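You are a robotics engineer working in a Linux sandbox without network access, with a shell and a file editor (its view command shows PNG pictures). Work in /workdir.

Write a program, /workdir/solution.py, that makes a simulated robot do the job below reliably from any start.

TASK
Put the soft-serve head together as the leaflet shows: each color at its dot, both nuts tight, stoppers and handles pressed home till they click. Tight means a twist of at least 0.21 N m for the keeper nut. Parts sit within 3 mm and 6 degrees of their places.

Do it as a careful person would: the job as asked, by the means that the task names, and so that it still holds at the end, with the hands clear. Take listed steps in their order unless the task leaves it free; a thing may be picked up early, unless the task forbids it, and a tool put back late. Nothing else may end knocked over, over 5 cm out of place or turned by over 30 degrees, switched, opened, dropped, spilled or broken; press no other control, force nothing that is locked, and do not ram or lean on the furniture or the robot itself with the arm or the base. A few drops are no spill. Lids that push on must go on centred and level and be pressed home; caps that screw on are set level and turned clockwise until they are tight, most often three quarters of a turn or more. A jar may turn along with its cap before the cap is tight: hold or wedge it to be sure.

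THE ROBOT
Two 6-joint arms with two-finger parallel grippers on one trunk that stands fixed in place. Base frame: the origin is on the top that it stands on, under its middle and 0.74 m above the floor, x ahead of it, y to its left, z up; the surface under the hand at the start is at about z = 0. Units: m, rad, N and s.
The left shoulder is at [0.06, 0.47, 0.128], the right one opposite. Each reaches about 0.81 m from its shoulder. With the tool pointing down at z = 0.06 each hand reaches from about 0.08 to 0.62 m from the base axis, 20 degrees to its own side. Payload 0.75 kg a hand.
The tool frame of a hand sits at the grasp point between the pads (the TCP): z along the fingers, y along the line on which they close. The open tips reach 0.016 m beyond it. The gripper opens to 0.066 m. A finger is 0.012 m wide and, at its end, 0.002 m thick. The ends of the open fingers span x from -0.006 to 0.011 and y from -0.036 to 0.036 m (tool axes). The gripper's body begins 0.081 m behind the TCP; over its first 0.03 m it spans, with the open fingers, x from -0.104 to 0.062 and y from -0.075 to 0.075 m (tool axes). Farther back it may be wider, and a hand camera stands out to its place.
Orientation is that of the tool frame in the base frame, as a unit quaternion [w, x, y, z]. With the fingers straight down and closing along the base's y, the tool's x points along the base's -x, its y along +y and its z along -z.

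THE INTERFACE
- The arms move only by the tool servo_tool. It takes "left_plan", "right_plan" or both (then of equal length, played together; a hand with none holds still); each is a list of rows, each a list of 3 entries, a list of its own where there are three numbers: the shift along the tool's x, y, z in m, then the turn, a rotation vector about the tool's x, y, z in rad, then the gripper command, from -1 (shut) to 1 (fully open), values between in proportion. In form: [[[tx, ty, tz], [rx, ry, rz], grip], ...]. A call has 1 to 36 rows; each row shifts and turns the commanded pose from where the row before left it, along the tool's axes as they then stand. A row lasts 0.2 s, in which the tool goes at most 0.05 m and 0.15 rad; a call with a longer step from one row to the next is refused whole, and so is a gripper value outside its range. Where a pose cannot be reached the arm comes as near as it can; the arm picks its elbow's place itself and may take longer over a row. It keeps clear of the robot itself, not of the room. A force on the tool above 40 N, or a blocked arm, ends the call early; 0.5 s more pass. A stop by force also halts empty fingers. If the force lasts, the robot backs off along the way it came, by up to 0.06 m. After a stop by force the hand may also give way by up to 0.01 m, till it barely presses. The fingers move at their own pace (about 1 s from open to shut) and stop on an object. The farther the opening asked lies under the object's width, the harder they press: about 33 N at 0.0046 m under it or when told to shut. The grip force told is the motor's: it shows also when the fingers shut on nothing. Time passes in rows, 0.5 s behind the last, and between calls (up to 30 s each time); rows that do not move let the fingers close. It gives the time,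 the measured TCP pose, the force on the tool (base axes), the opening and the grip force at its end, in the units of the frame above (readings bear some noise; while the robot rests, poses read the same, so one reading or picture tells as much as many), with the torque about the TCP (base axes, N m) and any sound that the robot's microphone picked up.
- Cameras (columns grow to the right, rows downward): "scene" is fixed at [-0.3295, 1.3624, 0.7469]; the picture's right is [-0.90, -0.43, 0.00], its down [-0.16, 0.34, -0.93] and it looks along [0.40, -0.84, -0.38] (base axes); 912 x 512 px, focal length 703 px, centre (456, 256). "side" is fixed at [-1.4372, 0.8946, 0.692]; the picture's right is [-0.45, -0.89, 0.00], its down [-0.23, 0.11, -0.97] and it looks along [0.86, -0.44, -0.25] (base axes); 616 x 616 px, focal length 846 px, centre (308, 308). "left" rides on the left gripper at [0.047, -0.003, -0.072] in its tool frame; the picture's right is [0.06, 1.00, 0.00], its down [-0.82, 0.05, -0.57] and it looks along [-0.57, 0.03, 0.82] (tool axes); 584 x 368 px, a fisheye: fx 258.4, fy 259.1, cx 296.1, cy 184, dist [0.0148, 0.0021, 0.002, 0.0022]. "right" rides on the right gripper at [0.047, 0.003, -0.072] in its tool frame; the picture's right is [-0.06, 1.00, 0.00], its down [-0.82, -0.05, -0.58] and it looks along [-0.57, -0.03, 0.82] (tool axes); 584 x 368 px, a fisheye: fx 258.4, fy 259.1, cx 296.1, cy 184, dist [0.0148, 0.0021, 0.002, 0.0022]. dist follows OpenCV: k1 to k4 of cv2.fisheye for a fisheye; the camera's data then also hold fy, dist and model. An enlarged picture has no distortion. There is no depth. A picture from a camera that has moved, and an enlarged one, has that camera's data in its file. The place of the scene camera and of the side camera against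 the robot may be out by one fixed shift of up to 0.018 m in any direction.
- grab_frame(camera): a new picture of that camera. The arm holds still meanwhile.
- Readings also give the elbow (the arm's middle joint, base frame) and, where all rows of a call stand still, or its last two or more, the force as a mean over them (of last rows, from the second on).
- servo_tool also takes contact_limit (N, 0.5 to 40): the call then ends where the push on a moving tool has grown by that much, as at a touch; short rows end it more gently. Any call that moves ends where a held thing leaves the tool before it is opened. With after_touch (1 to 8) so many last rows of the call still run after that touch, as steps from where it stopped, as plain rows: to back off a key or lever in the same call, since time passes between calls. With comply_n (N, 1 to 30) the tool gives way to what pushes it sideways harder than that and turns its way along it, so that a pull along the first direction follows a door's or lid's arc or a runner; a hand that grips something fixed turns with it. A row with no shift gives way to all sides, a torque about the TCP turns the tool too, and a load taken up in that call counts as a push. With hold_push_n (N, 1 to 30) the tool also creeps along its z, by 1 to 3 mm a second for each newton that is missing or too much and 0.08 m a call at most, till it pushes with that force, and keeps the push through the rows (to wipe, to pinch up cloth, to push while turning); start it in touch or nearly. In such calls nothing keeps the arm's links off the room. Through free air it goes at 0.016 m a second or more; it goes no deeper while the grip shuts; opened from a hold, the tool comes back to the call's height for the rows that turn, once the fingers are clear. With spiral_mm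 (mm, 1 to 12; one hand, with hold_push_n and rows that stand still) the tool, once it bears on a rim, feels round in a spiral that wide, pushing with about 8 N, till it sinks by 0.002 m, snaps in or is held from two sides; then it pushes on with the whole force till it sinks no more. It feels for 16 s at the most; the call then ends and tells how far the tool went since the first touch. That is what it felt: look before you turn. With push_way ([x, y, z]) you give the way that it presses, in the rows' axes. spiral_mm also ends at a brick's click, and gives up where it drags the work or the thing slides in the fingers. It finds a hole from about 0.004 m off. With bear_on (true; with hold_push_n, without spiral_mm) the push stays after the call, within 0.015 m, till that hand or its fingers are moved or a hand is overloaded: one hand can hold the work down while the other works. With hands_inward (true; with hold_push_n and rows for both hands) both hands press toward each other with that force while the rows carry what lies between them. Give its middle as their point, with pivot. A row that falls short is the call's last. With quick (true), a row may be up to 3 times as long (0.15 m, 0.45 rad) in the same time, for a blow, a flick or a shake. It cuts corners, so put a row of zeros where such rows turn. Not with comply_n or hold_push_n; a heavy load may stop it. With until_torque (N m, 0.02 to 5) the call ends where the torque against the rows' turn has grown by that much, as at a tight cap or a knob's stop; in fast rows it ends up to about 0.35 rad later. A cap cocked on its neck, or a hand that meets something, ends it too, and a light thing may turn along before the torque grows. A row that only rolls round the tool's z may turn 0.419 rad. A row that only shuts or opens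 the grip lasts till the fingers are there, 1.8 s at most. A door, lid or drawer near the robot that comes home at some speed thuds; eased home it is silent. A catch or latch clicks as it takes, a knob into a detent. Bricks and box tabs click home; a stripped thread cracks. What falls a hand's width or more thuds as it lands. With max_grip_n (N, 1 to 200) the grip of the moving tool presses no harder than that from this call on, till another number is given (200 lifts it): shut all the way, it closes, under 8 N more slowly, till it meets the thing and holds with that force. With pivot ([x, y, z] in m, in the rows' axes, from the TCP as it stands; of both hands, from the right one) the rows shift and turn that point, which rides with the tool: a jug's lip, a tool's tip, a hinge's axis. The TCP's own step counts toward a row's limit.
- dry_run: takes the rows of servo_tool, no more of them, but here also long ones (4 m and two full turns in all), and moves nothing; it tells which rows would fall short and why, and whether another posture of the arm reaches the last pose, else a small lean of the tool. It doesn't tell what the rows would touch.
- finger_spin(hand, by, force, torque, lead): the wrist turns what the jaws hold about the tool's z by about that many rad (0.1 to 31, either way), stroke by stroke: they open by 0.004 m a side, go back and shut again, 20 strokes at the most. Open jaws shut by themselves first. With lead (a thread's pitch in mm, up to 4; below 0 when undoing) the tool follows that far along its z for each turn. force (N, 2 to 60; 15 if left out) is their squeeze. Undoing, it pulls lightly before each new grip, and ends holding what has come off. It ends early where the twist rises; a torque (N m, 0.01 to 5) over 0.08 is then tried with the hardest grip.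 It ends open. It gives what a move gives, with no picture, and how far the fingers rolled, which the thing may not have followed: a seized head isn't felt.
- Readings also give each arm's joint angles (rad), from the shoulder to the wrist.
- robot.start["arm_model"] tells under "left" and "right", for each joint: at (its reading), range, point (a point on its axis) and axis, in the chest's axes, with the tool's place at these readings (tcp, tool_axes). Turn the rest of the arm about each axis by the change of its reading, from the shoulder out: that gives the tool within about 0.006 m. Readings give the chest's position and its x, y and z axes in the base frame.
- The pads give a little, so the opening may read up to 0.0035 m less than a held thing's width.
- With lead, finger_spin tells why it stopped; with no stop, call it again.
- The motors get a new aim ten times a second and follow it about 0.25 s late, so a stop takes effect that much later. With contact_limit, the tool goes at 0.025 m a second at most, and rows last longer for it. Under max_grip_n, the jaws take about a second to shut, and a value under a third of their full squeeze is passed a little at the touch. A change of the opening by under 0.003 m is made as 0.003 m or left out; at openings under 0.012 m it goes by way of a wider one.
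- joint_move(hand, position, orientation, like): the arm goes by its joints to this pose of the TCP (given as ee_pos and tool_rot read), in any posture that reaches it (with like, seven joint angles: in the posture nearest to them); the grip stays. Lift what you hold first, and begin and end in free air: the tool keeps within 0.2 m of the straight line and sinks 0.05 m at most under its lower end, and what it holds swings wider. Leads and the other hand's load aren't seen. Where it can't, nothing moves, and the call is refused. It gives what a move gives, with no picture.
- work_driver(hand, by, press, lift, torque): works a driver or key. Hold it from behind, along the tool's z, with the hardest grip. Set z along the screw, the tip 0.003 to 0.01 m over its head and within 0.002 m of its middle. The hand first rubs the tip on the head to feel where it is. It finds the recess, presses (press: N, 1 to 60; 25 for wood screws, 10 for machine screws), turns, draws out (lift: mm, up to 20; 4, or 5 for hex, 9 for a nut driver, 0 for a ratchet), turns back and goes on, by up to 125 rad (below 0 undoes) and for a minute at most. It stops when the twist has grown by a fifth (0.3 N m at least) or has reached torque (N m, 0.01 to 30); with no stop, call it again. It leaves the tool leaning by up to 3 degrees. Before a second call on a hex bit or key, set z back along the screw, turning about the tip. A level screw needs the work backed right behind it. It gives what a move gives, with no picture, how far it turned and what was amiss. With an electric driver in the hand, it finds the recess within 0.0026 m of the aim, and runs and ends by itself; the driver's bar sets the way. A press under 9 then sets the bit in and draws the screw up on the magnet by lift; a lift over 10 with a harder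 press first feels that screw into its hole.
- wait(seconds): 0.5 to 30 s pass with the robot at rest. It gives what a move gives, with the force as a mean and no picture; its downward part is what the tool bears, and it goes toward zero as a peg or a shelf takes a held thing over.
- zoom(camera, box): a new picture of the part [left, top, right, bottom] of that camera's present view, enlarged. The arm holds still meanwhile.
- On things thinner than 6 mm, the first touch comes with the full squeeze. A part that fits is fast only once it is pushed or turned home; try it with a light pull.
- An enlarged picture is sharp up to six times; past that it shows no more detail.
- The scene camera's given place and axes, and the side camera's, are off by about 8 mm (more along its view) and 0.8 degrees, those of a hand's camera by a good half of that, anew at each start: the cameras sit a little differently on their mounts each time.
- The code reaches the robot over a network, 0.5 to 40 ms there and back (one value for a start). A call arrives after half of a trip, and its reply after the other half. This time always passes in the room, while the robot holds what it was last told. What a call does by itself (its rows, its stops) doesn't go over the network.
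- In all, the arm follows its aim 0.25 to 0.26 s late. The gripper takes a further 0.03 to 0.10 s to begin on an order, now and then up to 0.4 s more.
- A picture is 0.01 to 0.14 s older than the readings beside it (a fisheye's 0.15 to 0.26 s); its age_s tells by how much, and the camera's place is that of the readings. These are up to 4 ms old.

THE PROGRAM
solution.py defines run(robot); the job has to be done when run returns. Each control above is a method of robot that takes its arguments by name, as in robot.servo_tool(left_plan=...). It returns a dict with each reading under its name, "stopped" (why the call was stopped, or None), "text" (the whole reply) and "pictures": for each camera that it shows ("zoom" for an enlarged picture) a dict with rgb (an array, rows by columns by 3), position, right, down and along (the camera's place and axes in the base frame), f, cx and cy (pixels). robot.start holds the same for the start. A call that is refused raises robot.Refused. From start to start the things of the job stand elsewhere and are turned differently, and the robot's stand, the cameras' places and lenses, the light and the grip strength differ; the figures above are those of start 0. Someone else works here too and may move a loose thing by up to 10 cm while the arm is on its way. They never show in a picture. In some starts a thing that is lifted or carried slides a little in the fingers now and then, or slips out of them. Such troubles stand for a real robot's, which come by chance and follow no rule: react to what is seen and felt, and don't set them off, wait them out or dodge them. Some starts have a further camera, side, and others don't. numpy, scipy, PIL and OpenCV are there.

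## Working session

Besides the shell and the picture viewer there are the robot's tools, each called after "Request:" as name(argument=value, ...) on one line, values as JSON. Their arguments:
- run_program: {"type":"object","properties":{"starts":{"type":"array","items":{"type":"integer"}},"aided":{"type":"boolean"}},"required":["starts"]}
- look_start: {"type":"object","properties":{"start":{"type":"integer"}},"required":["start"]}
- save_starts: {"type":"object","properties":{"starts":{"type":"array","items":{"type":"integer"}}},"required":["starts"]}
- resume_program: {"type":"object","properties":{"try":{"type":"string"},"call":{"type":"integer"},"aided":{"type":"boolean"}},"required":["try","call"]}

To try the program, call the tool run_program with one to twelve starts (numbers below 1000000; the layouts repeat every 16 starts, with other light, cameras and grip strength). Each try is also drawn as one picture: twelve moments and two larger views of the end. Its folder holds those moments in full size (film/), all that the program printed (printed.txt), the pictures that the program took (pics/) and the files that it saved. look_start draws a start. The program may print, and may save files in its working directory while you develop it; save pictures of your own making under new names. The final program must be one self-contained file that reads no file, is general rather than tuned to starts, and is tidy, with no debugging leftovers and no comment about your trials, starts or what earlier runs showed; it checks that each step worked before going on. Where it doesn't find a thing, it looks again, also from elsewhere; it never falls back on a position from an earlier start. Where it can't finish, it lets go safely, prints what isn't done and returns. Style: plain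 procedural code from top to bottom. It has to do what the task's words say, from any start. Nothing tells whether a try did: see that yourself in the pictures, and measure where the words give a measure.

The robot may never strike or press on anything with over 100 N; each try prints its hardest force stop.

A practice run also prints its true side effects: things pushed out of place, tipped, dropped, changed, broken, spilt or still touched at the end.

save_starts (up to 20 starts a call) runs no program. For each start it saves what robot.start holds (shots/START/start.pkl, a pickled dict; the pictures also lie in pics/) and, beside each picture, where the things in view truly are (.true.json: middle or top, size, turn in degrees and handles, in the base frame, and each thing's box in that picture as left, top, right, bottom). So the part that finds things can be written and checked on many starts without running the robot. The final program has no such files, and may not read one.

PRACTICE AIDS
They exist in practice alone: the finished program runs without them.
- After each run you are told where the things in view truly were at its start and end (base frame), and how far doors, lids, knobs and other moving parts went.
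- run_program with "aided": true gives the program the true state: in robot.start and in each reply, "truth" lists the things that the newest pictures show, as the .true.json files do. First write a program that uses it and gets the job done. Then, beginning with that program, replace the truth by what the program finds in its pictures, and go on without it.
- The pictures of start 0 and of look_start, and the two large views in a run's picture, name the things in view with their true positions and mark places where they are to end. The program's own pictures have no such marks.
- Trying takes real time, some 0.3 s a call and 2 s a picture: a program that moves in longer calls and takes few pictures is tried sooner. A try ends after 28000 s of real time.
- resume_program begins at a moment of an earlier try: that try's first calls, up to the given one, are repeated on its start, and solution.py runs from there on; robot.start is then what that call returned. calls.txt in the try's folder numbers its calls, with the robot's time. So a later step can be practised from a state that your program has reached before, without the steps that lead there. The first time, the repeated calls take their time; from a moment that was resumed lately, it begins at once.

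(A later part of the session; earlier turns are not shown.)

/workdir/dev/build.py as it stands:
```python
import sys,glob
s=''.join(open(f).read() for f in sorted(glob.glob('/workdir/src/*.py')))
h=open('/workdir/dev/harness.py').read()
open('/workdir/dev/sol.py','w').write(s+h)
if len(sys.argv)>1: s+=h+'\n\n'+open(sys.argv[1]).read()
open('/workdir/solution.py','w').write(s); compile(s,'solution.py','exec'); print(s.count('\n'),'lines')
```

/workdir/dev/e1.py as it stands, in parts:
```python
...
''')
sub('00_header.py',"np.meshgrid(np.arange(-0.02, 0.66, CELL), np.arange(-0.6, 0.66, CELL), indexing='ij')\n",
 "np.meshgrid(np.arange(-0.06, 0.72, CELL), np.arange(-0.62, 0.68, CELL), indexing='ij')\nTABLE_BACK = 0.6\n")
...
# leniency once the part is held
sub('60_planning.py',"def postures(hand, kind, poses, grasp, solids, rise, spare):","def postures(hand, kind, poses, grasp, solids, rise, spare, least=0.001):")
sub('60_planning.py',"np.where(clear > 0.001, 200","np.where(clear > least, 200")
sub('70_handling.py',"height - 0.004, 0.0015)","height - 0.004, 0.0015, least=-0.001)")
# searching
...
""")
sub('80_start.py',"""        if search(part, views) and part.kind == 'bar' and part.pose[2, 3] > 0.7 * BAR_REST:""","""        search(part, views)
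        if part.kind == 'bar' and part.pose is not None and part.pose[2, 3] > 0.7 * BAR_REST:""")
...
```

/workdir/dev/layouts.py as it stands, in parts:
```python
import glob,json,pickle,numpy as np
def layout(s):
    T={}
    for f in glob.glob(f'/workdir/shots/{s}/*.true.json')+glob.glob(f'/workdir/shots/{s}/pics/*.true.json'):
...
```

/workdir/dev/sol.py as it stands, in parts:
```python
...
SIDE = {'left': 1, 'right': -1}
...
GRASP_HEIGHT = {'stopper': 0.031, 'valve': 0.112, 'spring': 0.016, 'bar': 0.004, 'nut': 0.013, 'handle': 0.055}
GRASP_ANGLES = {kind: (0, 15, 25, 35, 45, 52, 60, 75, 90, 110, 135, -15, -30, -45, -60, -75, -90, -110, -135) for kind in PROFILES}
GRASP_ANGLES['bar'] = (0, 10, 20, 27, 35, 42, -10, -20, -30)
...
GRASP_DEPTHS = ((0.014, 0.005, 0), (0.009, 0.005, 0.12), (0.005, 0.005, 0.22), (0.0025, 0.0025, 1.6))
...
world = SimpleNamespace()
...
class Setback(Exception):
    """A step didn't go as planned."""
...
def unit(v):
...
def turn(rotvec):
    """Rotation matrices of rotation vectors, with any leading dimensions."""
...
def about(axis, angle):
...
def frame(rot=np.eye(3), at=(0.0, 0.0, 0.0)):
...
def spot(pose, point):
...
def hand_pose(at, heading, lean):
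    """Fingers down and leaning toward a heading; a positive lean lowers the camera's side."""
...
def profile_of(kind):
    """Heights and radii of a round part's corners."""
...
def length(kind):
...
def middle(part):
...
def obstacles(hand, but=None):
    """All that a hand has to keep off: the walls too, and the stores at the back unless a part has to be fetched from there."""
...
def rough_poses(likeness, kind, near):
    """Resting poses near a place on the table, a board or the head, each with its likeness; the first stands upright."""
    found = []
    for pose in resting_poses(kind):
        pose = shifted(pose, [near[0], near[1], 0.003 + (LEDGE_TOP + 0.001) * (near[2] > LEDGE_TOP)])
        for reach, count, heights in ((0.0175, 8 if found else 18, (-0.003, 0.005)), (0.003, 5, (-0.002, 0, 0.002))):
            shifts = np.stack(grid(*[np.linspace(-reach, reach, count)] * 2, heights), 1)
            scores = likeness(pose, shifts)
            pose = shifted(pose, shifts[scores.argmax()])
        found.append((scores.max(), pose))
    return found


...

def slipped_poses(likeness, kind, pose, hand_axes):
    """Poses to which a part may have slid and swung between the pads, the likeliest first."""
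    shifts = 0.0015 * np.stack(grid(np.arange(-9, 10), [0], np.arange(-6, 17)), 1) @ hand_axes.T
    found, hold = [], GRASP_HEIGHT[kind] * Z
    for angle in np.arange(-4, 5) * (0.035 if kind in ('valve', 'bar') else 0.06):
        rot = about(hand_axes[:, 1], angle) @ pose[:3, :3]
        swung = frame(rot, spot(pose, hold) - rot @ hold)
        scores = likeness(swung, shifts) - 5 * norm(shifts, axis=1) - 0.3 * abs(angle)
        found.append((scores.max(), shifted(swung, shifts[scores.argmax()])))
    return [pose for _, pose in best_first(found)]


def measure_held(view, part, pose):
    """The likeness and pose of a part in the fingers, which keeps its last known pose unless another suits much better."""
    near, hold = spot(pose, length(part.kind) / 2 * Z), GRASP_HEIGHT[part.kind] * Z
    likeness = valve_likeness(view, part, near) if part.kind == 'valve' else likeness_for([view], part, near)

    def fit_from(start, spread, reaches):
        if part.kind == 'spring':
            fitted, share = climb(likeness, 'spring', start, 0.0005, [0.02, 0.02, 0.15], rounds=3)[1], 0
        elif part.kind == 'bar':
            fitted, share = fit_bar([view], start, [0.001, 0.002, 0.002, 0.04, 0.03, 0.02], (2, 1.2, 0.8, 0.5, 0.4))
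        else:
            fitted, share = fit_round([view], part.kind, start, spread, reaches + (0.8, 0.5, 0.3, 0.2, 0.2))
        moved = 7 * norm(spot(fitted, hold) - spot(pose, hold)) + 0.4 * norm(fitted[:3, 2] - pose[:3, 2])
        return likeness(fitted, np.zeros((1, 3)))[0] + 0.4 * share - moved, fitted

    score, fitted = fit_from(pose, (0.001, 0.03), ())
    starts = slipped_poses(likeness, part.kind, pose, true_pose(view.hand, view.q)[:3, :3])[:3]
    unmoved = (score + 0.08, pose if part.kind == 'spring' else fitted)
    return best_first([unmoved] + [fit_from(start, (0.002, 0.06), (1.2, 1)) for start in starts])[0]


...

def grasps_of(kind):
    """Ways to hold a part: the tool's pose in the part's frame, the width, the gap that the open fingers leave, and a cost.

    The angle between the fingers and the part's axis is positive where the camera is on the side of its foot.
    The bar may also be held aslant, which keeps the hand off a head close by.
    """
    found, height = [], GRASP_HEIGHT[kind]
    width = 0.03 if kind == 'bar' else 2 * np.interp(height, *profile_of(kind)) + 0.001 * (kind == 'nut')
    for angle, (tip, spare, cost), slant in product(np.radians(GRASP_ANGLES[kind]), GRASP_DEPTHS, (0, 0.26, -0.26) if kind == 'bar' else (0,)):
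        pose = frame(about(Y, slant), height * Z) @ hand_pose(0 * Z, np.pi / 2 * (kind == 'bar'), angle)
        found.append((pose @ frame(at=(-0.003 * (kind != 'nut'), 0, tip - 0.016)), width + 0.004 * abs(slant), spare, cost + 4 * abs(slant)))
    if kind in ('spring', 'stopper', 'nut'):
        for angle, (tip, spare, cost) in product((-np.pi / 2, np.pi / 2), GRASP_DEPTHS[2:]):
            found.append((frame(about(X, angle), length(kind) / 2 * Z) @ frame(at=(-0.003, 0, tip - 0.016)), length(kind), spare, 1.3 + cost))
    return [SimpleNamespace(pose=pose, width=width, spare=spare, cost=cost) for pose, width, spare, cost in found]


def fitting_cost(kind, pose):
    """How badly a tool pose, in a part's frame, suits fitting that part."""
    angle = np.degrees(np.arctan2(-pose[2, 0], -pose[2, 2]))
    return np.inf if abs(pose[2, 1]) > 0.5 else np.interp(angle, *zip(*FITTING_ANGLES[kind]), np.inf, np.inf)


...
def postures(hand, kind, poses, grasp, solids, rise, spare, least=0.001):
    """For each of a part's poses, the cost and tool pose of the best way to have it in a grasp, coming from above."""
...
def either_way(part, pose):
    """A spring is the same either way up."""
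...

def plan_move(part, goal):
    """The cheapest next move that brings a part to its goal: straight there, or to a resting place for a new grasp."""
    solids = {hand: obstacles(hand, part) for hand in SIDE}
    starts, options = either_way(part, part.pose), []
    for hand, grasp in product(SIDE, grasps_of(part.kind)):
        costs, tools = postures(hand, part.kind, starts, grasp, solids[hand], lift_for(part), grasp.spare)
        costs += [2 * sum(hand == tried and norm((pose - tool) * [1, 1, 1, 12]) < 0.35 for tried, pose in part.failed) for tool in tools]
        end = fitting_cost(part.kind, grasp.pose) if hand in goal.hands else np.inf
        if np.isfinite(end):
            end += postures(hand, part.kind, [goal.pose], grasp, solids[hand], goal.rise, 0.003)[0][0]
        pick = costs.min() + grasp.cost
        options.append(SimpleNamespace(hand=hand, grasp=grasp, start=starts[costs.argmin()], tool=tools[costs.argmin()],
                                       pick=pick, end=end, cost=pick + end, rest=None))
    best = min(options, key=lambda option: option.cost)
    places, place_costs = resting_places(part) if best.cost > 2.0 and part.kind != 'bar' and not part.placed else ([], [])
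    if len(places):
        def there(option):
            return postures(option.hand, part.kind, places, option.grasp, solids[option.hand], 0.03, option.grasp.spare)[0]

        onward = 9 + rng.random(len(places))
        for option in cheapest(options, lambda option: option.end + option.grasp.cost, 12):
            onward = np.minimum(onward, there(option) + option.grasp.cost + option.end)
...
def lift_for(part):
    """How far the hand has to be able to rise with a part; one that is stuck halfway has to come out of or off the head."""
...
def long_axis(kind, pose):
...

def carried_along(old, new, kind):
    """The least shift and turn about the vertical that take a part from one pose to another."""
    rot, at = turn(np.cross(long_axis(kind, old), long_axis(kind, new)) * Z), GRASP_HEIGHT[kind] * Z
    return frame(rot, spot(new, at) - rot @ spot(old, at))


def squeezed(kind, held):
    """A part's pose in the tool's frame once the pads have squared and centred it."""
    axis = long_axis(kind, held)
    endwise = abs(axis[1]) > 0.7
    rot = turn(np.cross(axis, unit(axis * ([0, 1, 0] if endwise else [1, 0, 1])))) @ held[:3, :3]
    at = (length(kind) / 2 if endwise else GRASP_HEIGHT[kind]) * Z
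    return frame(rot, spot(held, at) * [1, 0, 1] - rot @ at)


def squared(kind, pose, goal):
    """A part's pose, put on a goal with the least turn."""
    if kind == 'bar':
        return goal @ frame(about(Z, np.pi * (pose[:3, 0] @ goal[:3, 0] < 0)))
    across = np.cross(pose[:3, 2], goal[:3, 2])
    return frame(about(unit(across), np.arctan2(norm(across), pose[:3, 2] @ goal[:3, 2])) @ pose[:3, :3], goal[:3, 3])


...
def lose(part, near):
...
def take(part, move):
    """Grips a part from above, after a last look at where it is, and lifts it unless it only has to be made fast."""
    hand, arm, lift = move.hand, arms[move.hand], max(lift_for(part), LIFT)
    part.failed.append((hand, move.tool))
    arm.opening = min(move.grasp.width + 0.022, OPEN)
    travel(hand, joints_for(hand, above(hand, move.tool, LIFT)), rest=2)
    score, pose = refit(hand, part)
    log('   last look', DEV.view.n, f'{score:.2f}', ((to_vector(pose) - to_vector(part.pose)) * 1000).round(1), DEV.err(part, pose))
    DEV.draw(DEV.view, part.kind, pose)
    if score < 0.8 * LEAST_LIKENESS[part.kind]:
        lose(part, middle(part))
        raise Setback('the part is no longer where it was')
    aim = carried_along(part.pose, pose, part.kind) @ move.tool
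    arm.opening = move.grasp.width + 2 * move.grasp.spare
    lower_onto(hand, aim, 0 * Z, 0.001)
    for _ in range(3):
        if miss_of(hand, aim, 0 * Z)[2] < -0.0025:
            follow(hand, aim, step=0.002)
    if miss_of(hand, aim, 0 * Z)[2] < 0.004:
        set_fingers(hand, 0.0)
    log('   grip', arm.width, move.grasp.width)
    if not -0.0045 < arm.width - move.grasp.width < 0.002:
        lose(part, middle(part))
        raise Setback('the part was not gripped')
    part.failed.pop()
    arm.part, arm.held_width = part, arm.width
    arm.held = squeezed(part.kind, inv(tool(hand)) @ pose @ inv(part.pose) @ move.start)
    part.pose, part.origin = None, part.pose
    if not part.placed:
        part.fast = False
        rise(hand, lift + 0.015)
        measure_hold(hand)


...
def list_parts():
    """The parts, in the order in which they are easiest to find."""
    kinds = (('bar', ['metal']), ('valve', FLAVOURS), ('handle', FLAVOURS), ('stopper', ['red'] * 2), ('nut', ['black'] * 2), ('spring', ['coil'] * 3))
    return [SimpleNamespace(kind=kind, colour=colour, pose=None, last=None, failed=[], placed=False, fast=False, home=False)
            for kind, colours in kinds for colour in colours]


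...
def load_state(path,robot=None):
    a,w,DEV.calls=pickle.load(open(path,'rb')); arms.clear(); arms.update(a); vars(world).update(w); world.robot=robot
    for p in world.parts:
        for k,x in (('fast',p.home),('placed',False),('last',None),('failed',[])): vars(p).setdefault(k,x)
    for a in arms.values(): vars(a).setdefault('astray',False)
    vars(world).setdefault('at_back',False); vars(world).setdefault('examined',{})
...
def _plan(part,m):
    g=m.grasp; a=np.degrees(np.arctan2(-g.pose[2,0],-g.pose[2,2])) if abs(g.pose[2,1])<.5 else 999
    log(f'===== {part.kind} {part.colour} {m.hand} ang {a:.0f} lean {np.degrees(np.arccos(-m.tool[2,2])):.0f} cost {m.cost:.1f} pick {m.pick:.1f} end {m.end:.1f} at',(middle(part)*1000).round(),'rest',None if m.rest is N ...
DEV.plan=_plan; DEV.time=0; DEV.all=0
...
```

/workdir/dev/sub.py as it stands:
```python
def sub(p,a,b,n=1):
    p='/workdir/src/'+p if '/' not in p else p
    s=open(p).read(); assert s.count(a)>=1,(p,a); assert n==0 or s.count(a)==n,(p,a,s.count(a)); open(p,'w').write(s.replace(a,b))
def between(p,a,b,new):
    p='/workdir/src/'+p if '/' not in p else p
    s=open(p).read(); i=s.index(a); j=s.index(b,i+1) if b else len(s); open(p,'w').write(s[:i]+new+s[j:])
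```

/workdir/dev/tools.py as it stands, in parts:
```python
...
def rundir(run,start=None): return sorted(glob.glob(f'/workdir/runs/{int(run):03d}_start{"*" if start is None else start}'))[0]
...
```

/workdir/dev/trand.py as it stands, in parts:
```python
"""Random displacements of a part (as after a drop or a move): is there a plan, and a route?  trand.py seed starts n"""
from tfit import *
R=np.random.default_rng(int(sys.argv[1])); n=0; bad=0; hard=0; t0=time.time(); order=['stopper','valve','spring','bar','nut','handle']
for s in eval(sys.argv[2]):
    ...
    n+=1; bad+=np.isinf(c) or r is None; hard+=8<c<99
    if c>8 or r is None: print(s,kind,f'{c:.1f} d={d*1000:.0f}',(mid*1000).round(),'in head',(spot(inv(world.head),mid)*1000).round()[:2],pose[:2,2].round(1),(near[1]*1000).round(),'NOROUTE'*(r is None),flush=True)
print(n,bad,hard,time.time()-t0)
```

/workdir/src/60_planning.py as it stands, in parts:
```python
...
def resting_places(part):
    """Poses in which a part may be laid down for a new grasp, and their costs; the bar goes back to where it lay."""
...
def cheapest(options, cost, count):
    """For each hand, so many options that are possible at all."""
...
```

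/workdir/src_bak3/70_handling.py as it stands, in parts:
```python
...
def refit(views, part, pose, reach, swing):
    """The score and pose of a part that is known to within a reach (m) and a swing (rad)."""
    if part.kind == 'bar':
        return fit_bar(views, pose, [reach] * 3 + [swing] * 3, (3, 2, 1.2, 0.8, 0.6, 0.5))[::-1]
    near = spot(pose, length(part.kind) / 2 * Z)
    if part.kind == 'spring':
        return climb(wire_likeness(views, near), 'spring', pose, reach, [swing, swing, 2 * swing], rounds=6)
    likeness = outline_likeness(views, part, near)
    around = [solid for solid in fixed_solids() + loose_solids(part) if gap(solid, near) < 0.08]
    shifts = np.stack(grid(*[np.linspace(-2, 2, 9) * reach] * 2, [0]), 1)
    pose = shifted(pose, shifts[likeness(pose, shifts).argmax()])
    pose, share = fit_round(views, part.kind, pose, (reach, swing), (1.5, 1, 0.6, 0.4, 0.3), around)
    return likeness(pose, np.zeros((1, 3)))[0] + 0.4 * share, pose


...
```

```bash
cd /workdir && grep -n "GRASP_HEIGHT" src/*.py dev/*.py | grep -v "^dev/sol.py" | cut -c1-170 && cat > dev/e2.py <<'E'
from sub import *
sub('00_header.py',"GRASP_ANGLES = {kind","OTHER_HEIGHTS = {'stopper': (0.008,), 'valve': (0.012, 0.04, 0.08), 'handle': (0.008, 0.032), 'spring': (0.007, 0.023), 'bar': (), 'nut': ()}\nGRASP_ANGLES = {kind")
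between('60_planning.py',"def grasps_of(kind):","def fitting_cost(",'''def grasps_of(kind, height):
    """Ways to hold a part at a height: the tool's pose in the part's frame, the width, the gap beside the open fingers, and a cost.

    The angle between the fingers and the part's axis is positive where the camera is on the side of its foot.
    The bar may also be held aslant, which keeps the hand off a head close by, and short parts may be held by their ends.
    """
    found, half = [], length(kind) / 2
    width = 0.03 if kind == 'bar' else 2 * np.interp(height, *profile_of(kind)) + 0.001 * (kind == 'nut')
    for angle, (tip, spare, cost), slant in product(np.radians(GRASP_ANGLES[kind]), GRASP_DEPTHS, (0, 0.26, -0.26) if kind == 'bar' else (0,)):
        pose = frame(about(Y, slant), height * Z) @ hand_pose(0 * Z, np.pi / 2 * (kind == 'bar'), angle)
        found.append((pose @ frame(at=(-0.003 * (kind != 'nut'), 0, tip - 0.016)), height, width + 0.004 * abs(slant), spare, cost + 4 * abs(slant)))
    if kind in ('spring', 'stopper', 'nut') and height == GRASP_HEIGHT[kind]:
        for angle, (tip, spare, cost) in product((-np.pi / 2, np.pi / 2), GRASP_DEPTHS[2:]):
            found.append((frame(about(X, angle), half * Z) @ frame(at=(-0.003, 0, tip - 0.016)), half, 2 * half, spare, 1.3 + cost))
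    return [SimpleNamespace(pose=pose, hold=height * Z, width=width, spare=spare, cost=cost) for pose, height, width, spare, cost in found]


''')
between('60_planning.py',"def plan_move(part, goal):","    best = min(options",'''def ways_to_take(part, goal, height, solids):
    """For each hand and each grasp at a height, the best tool pose, what picking the part so costs, and what fitting it costs."""
    starts, options = either_way(part, part.pose), []
    for hand, grasp in product(SIDE, grasps_of(part.kind, height)):
        costs, tools = postures(hand, part.kind, starts, grasp, solids[hand], lift_for(part), grasp.spare)
        costs += [2 * sum(hand == tried and norm((pose - tool) * [1, 1, 1, 12]) < 0.35 for tried, pose in part.failed) for tool in tools]
        end = fitting_cost(part.kind, grasp.pose) if hand in goal.hands and height == GRASP_HEIGHT[part.kind] else np.inf
        if np.isfinite(end):
            end += postures(hand, part.kind, [goal.pose], grasp, solids[hand], goal.rise, 0.003)[0][0]
        pick = costs.min() + grasp.cost
        options.append(SimpleNamespace(hand=hand, grasp=grasp, start=starts[costs.argmin()], tool=tools[costs.argmin()],
                                       pick=pick, end=end, cost=pick + end, rest=None))
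    return options


def plan_move(part, goal):
    """The cheapest next move that brings a part to its goal: straight there, or to a resting place for a new grasp."""
    solids = {hand: obstacles(hand, part) for hand in SIDE}
    options = ways_to_take(part, goal, GRASP_HEIGHT[part.kind], solids)
    if min(option.pick for option in options) > 3:
        options += [option for height in OTHER_HEIGHTS[part.kind] for option in ways_to_take(part, goal, height, solids)]
''')
sub('70_handling.py','''def carried_along(old, new, kind):
    """The least shift and turn about the vertical that take a part from one pose to another."""
    rot, at = turn(np.cross(long_axis(kind, old), long_axis(kind, new)) * Z), GRASP_HEIGHT[kind] * Z
    return frame(rot, spot(new, at) - rot @ spot(old, at))
''','''def carried_along(part, new):
    """The least shift and turn about the vertical that take a part from its known pose to a new one."""
    rot = turn(np.cross(long_axis(part.kind, part.pose), long_axis(part.kind, new)) * Z)
    return frame(rot, spot(new, part.hold) - rot @ spot(part.pose, part.hold))
''')
between('70_handling.py',"def squeezed(kind, held):","def squared(",'''def squeezed(part, held):
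    """A part's pose in the tool's frame once the pads have squared and centred it."""
    axis = long_axis(part.kind, held)
    rot = turn(np.cross(axis, unit(axis * ([0, 1, 0] if abs(axis[1]) > 0.7 else [1, 0, 1])))) @ held[:3, :3]
    return frame(rot, spot(held, part.hold) * [1, 0, 1] - rot @ part.hold)


''')
sub('70_handling.py',"carried_along(part.pose, pose, part.kind)","carried_along(part, pose)")
sub('70_handling.py',"squeezed(part.kind, inv(","squeezed(part, inv(")
sub('70_handling.py',"    part.failed.append((hand, move.tool))\n","    part.failed.append((hand, move.tool))\n    part.hold = move.grasp.hold\n")
sub('40_measuring.py',"def slipped_poses(likeness, kind, pose, hand_axes):","def slipped_poses(likeness, part, pose, hand_axes):")
sub('40_measuring.py',"""    found, hold = [], GRASP_HEIGHT[kind] * Z
    for angle in np.arange(-4, 5) * (0.035 if kind in ('valve', 'bar') else 0.06):
        rot = about(hand_axes[:, 1], angle) @ pose[:3, :3]
        swung = frame(rot, spot(pose, hold) - rot @ hold)""","""    found = []
    for angle in np.arange(-4, 5) * (0.035 if part.kind in ('valve', 'bar') else 0.06):
        rot = about(hand_axes[:, 1], angle) @ pose[:3, :3]
        swung = frame(rot, spot(pose, part.hold) - rot @ part.hold)""")
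sub('40_measuring.py',"    near, hold = spot(pose, length(part.kind) / 2 * Z), GRASP_HEIGHT[part.kind] * Z\n","    near = spot(pose, length(part.kind) / 2 * Z)\n")
sub('40_measuring.py',"norm(spot(fitted, hold) - spot(pose, hold))","norm(spot(fitted, part.hold) - spot(pose, part.hold))")
sub('40_measuring.py',"slipped_poses(likeness, part.kind, pose,","slipped_poses(likeness, part, pose,")
sub('80_start.py',"pose=None, last=None, failed=[]","pose=None, last=None, hold=None, failed=[]")
sub('/workdir/dev/harness.py',"('failed',[])):","('failed',[]),('hold',GRASP_HEIGHT[p.kind]*Z)):")
sub('/workdir/dev/harness.py',"ang {a:.0f} lean","ang {a:.0f} h {g.hold[2]*1000:.0f} lean")
sub('/workdir/dev/trand.py',"    try:\n","    if os.environ.get('ONLY') and str((mid*1000).round()) not in open(os.environ['ONLY']).read(): continue\n    try:\n")
sub('/workdir/dev/trand.py',"    if c>8 or r is None:","    if c>8 or r is None or os.environ.get('ONLY'):")
sub('/workdir/dev/trand.py',"from tfit import *","from tfit import *\nimport os")
E
PYTHONPATH=dev python3 dev/e2.py && python3 dev/build.py exp/full.py && cd dev && (ONLY=/tmp/r1.txt OMP_NUM_THREADS=1 python3 trand.py 1 "[48,49,50,51,52,53]" 15 > /tmp/s1.txt 2>&1 &  ONLY=/tmp/r2.txt OMP_NUM_THREADS=1 python3 trand.py 2 "[55,56,57,60,61,63]" 15 > /tmp/s2.txt 2>&1; wait); cat /tmp/s1.txt /tmp/s2.txt | cut -c1-150
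```

```text
src/00_header.py:76:GRASP_HEIGHT = {'stopper': 0.031, 'valve': 0.112, 'spring': 0.016, 'bar': 0.004, 'nut': 0.013, 'handle': 0.055}
src/40_measuring.py:304:    found, hold = [], GRASP_HEIGHT[kind] * Z
src/40_measuring.py:315:    near, hold = spot(pose, length(part.kind) / 2 * Z), GRASP_HEIGHT[part.kind] * Z
src/60_planning.py:11:    found, height = [], GRASP_HEIGHT[kind]
src/70_handling.py:32:    rot, at = turn(np.cross(long_axis(kind, old), long_axis(kind, new)) * Z), GRASP_HEIGHT[kind] * Z
src/70_handling.py:41:    at = (length(kind) / 2 if endwise else GRASP_HEIGHT[kind]) * Z
dev/t5.py:8:        sc,P=measure_held(v,part,v.tool@first); H=inv(v.tool)@P; at=GRASP_HEIGHT[part.kind]*Z
dev/thold.py:23:        H=inv(v.tool)@P; at=GRASP_HEIGHT[part.kind]*Z
dev/thold2.py:29:    hold = GRASP_HEIGHT[kind] * Z
2080 lines
48 stopper 5.1 d=0 [ 267. -244.   18.] in head [ -66. -244.] [-1.  0.] [10. 10. 14.] 
48 valve 2.3 d=2 [454. 193.  14.] in head [120. 194.] [0.3 1. ] [11. 11. 14.] 
50 valve 2.1 d=5 [432. 250.  14.] in head [158. 200.] [-1.  0.] [18. 18. 14.] 
50 nut 9.6 d=101 [ 122. -233.   13.] in head [-154. -283.] [-0.3 -1. ] [10. 10. 14.] 
51 nut 9.8 d=58 [ 157. -313.   13.] in head [-166. -316.] [-0.8 -0.6] [110. 110.   6.] 
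51 stopper inf d=1 [269.  53.   9.] in head [-53.  51.] [-0.6  0.8] [11. 11. 14.] 
6 1 2 81.11396145820618
55 nut 10.9 d=5 [ 331. -230.   22.] in head [   7. -226.] [0.3 1. ] [ 5.  5. 10.] 
55 nut 9.7 d=51 [ 244. -159.   13.] in head [ -80. -156.] [1.  0.3] [10. 10. 14.] 
56 valve 2.0 d=13 [383. 178.  14.] in head [104. 225.] [-0.8  0.6] [18. 18. 14.] 
57 valve 1.8 d=31 [450.  58.  14.] in head [123. 104.] [-0. -1.] [ 8. 96. 40.] 
61 valve 2.3 d=5 [371. 190.  14.] in head [ 41. 140.] [-1.  -0.3] [ 28. 112.  55.] 
63 nut 9.6 d=95 [ 269. -535.   13.] in head [ -64. -535.] [-0.6 -0.8] [110. 110.   6.] 
6 0 3 73.8127212524414
```

```bash
cd /workdir && cat > dev/e3.py <<'E'
from sub import *
between('60_planning.py',"def plan_move(part, goal):","def lift_for(",'''def by_way_of_rest(part, options, solids, best):
    """The best move, or one to a resting place where that is cheaper, with all the moves that have to follow it."""
    places, place_costs = resting_places(part)
    onward, known = np.full(len(places), np.inf), {}

    def there(option):
        if id(option) not in known:
            known[id(option)] = postures(option.hand, part.kind, places, option.grasp, solids[option.hand], 0.03, option.grasp.spare)[0]
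        return known[id(option)]

    for option in cheapest(options, lambda option: option.end + option.grasp.cost, 12):
        onward = np.minimum(onward, there(option) + option.grasp.cost + option.end)
    for _ in range(3):
        for option in cheapest(options, lambda option: option.pick, 30):
            if option.pick + onward.min() + 0.3 < best.cost:
                costs = option.pick + there(option) + place_costs + onward + 0.3
                if costs.min() < best.cost:
                    best = SimpleNamespace(**{**vars(option), 'cost': costs.min(), 'rest': places[costs.argmin()]})
        if np.isfinite(best.cost) or not any(np.isfinite(option.pick) for option in options):
            break
        for option in options:
            if option.grasp.cost == GRASP_DEPTHS[1][2]:
                onward = np.minimum(onward, there(option) + (there(option) + place_costs + onward).min() + 0.5)
    return best


def plan_move(part, goal):
    """The cheapest next move that brings a part to its goal: straight there, or to a resting place for a new grasp."""
    solids = {hand: obstacles(hand, part) for hand in SIDE}
    options = ways_to_take(part, goal, GRASP_HEIGHT[part.kind], solids)
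    if min(option.pick for option in options) > 3:
        options += [option for height in OTHER_HEIGHTS[part.kind] for option in ways_to_take(part, goal, height, solids)]
    best = min(options, key=lambda option: option.cost)
    if best.cost > 2 and part.kind != 'bar' and not part.placed:
        best = by_way_of_rest(part, options, solids, best)
    if not np.isfinite(best.cost):
        lose(part, middle(part))
        raise Setback('no grasp can be found')
    return best


''')
E
PYTHONPATH=dev python3 dev/e3.py && python3 dev/build.py exp/full.py && cd dev && (ONLY=/tmp/r1.txt OMP_NUM_THREADS=1 python3 trand.py 1 "[48,49,50,51,52,53]" 15 > /tmp/s1.txt 2>&1 &  ONLY=/tmp/r2.txt OMP_NUM_THREADS=1 python3 trand.py 2 "[55,56,57,60,61,63]" 15 > /tmp/s2.txt 2>&1; wait); cat /tmp/s1.txt /tmp/s2.txt | cut -c1-150 | grep -v valve;  (LATE=1 OMP_NUM_THREADS=1 python3 ksim.py "[(23,49),(23,51)]" f > /tmp/k1.txt 2>&1 & LATE=1 OMP_NUM_THREADS=1 python3 ksim.py "[(23,56),(23,63)]" f > /tmp/k2.txt 2>&1; wait); cat /tmp/k1.txt /tmp/k2.txt
```

```text
2096 lines
48 stopper 5.1 d=0 [ 267. -244.   18.] in head [ -66. -244.] [-1.  0.] [10. 10. 14.] 
50 nut inf d=101 [ 122. -233.   13.] in head [-154. -283.] [-0.3 -1. ] [10. 10. 14.] 
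51 nut inf d=58 [ 157. -313.   13.] in head [-166. -316.] [-0.8 -0.6] [110. 110.   6.] 
51 stopper inf d=1 [269.  53.   9.] in head [-53.  51.] [-0.6  0.8] [11. 11. 14.] 
6 3 0 99.89519906044006
55 nut inf d=5 [ 331. -230.   22.] in head [   7. -226.] [0.3 1. ] [ 5.  5. 10.] 
55 nut inf d=51 [ 244. -159.   13.] in head [ -80. -156.] [1.  0.3] [10. 10. 14.] 
63 nut inf d=95 [ 269. -535.   13.] in head [ -64. -535.] [-0.6 -0.8] [110. 110.   6.] 
6 3 0 101.08606266975403
Still running in the background as job /tmp/bash_jobs.1000/06e38ca50179 (pid 2214).
```

```bash
cd /workdir/dev && sleep 200; cat /tmp/k1.txt /tmp/k2.txt | cut -c1-300; cat > t5.py <<'E'
from tfit import *
load_state(rundir(23,50)+'/state0.pkl'); world.unsearched=[]
part=[p for p in world.parts if p.kind=='nut'][0]; part.pose=None
places,pc=resting_places(part); up=np.array([p[2,2] for p in places]); print(len(places),(up>.9).sum(),(up<-.9).sum())
for h in ('right',):
  so=obstacles(h,part)
  for g in grasps_of('nut',GRASP_HEIGHT['nut']):
    a=np.degrees(np.arctan2(-g.pose[2,0],-g.pose[2,2])) if abs(g.pose[2,1])<.5 else 999
    c=postures(h,'nut',places,g,so,.03,g.spare)[0]; n=[np.isfinite(c[m]).sum() for m in (up>.9,abs(up)<.1,up<-.9)]
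    if n[1] and (n[0] or n[2]): print(h,round(a),g.cost,n,[c[m].min().round(1) for m in (up>.9,abs(up)<.1,up<-.9)])
E
python3 t5.py
```

```text
== 49 [ 0.333  0.099 -0.004] []
   NUT r0/3:0.8>(0.16,-0.04,up) l0/0:0.2 | !! nut black no grasp can be found call 0 l15/15:0.8 HAN r-90/4:1.6>(0.37,-0.44) r52/35:1.0 | r90/3:1.5>(0.31,-0.48) r45/42:0.9 | r-90/28:4.3>(0.37,-0.44) r45/42:1.0 cpu 76 clear 9
== 51 [0.322 0.003 0.002] []
   NUT !! nut black no grasp can be found call 0 r52/36:2.9>(0.10,0.16,up) l0/0:0.2 | !! nut black no grasp can be found call 0 r15/15:1.1 HAN r90/3:1.5>(0.11,-0.23) r45/42:0.9 | r60/31:2.8 | r135/49:3.6>(0.27,-0.22) r45/42:1.1 cpu 126 clear 12
== 56 [ 0.279 -0.047  0.001] []
   NUT r45/45:1.9>(0.10,-0.08,up) l0/0:0.2 | r135/47:4.1>(0.50,-0.31) r45/46:1.7>(0.10,-0.08,up) r0/0:0.1 HAN r60/28:1.6 | r45/42:0.9 | r52/40:1.2 cpu 67 clear 16
== 63 [0.332 0.    0.003] []
   NUT !! nut black no grasp can be found call 0 !! nut black no grasp can be found call 0 !! nut black no grasp can be found call 0 !! nut black no grasp can be found call 0 !! nut black no grasp can be found call 0 !! nut black no grasp can be found call 0 !! nut black no grasp can be found call 0
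204 17 17
right 45 0.22 [np.int64(9), np.int64(39), np.int64(0)] [np.float64(0.7), np.float64(0.3), np.float64(inf)]
right 45 1.6 [np.int64(9), np.int64(40), np.int64(0)] [np.float64(0.4), np.float64(0.3), np.float64(inf)]
right 52 0.22 [np.int64(8), np.int64(50), np.int64(0)] [np.float64(0.9), np.float64(0.2), np.float64(inf)]
right 52 1.6 [np.int64(8), np.int64(52), np.int64(0)] [np.float64(0.6), np.float64(0.2), np.float64(inf)]
right 135 0.22 [np.int64(0), np.int64(40), np.int64(9)] [np.float64(inf), np.float64(0.7), np.float64(0.9)]
right 135 1.6 [np.int64(0), np.int64(52), np.int64(9)] [np.float64(inf), np.float64(0.5), np.float64(0.6)]
right -45 0.22 [np.int64(9), np.int64(39), np.int64(0)] [np.float64(0.3), np.float64(0.7), np.float64(inf)]
right -45 1.6 [np.int64(9), np.int64(49), np.int64(0)] [np.float64(0.3), np.float64(0.5), np.float64(inf)]
```

```bash
cd /workdir && PYTHONPATH=dev python3 - <<'E'
from sub import *
sub('60_planning.py',"if option.grasp.cost == GRASP_DEPTHS[1][2]:","if 0.2 < option.grasp.cost < 1:")
E
python3 dev/build.py exp/full.py && cd dev && (ONLY=/tmp/r1.txt OMP_NUM_THREADS=1 python3 trand.py 1 "[48,49,50,51,52,53]" 15 > /tmp/s1.txt 2>&1 &  ONLY=/tmp/r2.txt OMP_NUM_THREADS=1 python3 trand.py 2 "[55,56,57,60,61,63]" 15 > /tmp/s2.txt 2>&1; wait); cat /tmp/s1.txt /tmp/s2.txt | cut -c1-150 | grep -v valve;  (LATE=1 OMP_NUM_THREADS=1 timeout 400 python3 ksim.py "[(23,49),(23,51)]" f > /tmp/k1.txt 2>&1 & LATE=1 OMP_NUM_THREADS=1 timeout 400 python3 ksim.py "[(23,56),(23,63)]" f > /tmp/k2.txt 2>&1; wait); cat /tmp/k1.txt /tmp/k2.txt | cut -c1-300
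```

```text
2096 lines
48 stopper 5.1 d=0 [ 267. -244.   18.] in head [ -66. -244.] [-1.  0.] [10. 10. 14.] 
50 nut 2.4 d=101 [ 122. -233.   13.] in head [-154. -283.] [-0.3 -1. ] [10. 10. 14.] 
51 nut 2.7 d=58 [ 157. -313.   13.] in head [-166. -316.] [-0.8 -0.6] [110. 110.   6.] 
51 stopper inf d=1 [269.  53.   9.] in head [-53.  51.] [-0.6  0.8] [11. 11. 14.] 
6 1 0 98.46649861335754
55 nut 3.7 d=5 [ 331. -230.   22.] in head [   7. -226.] [0.3 1. ] [ 5.  5. 10.] 
55 nut 2.5 d=51 [ 244. -159.   13.] in head [ -80. -156.] [1.  0.3] [10. 10. 14.] 
63 nut 2.5 d=95 [ 269. -535.   13.] in head [ -64. -535.] [-0.6 -0.8] [110. 110.   6.] 
6 0 0 102.04215478897095
== 49 [ 0.333  0.099 -0.004] []
   NUT r0/3:0.8>(0.16,-0.04,up) l0/0:0.2 | r135/43:6.1>(0.25,-0.11) l-45/45:2.6>(0.10,0.14,up) r15/15:0.8 HAN r-90/4:1.6>(0.37,-0.44) r52/35:1.0 | r90/3:1.5>(0.31,-0.48) r45/42:0.9 | r-90/28:4.3>(0.37,-0.44) r45/42:1.0 cpu 100 clear 9
== 51 [0.322 0.003 0.002] []
   NUT r135/45:4.4>(0.09,-0.13) l-45/45:1.9>(0.10,0.16,up) l0/0:0.2 | r135/45:4.4>(0.17,-0.25) r-45/45:1.9>(0.30,-0.50,up) r0/0:0.3 HAN r90/3:1.5>(0.11,-0.23) r45/42:0.9 | r60/31:2.8 | r135/49:3.6>(0.27,-0.22) r45/42:1.1 cpu 140 clear 12
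== 56 [ 0.279 -0.047  0.001] []
   NUT r45/45:1.9>(0.10,-0.08,up) l0/0:0.2 | r135/47:3.6>(0.09,-0.17) r-45/45:1.6>(0.10,-0.18,up) r0/0:0.1 HAN r60/28:1.6 | r45/42:0.9 | r52/40:1.2 cpu 73 clear 12
== 63 [0.332 0.    0.003] []
   NUT r135/42:4.5>(0.17,-0.27) r45/45:2.1>(0.10,0.16,up) l0/0:0.2 | r135/42:4.4>(0.15,-0.25) r-45/45:2.0>(0.10,-0.20,up) r0/0:0.2 HAN r45/42:1.1 | r15/15:0.1 | r45/42:1.1 cpu 75 clear 7
```

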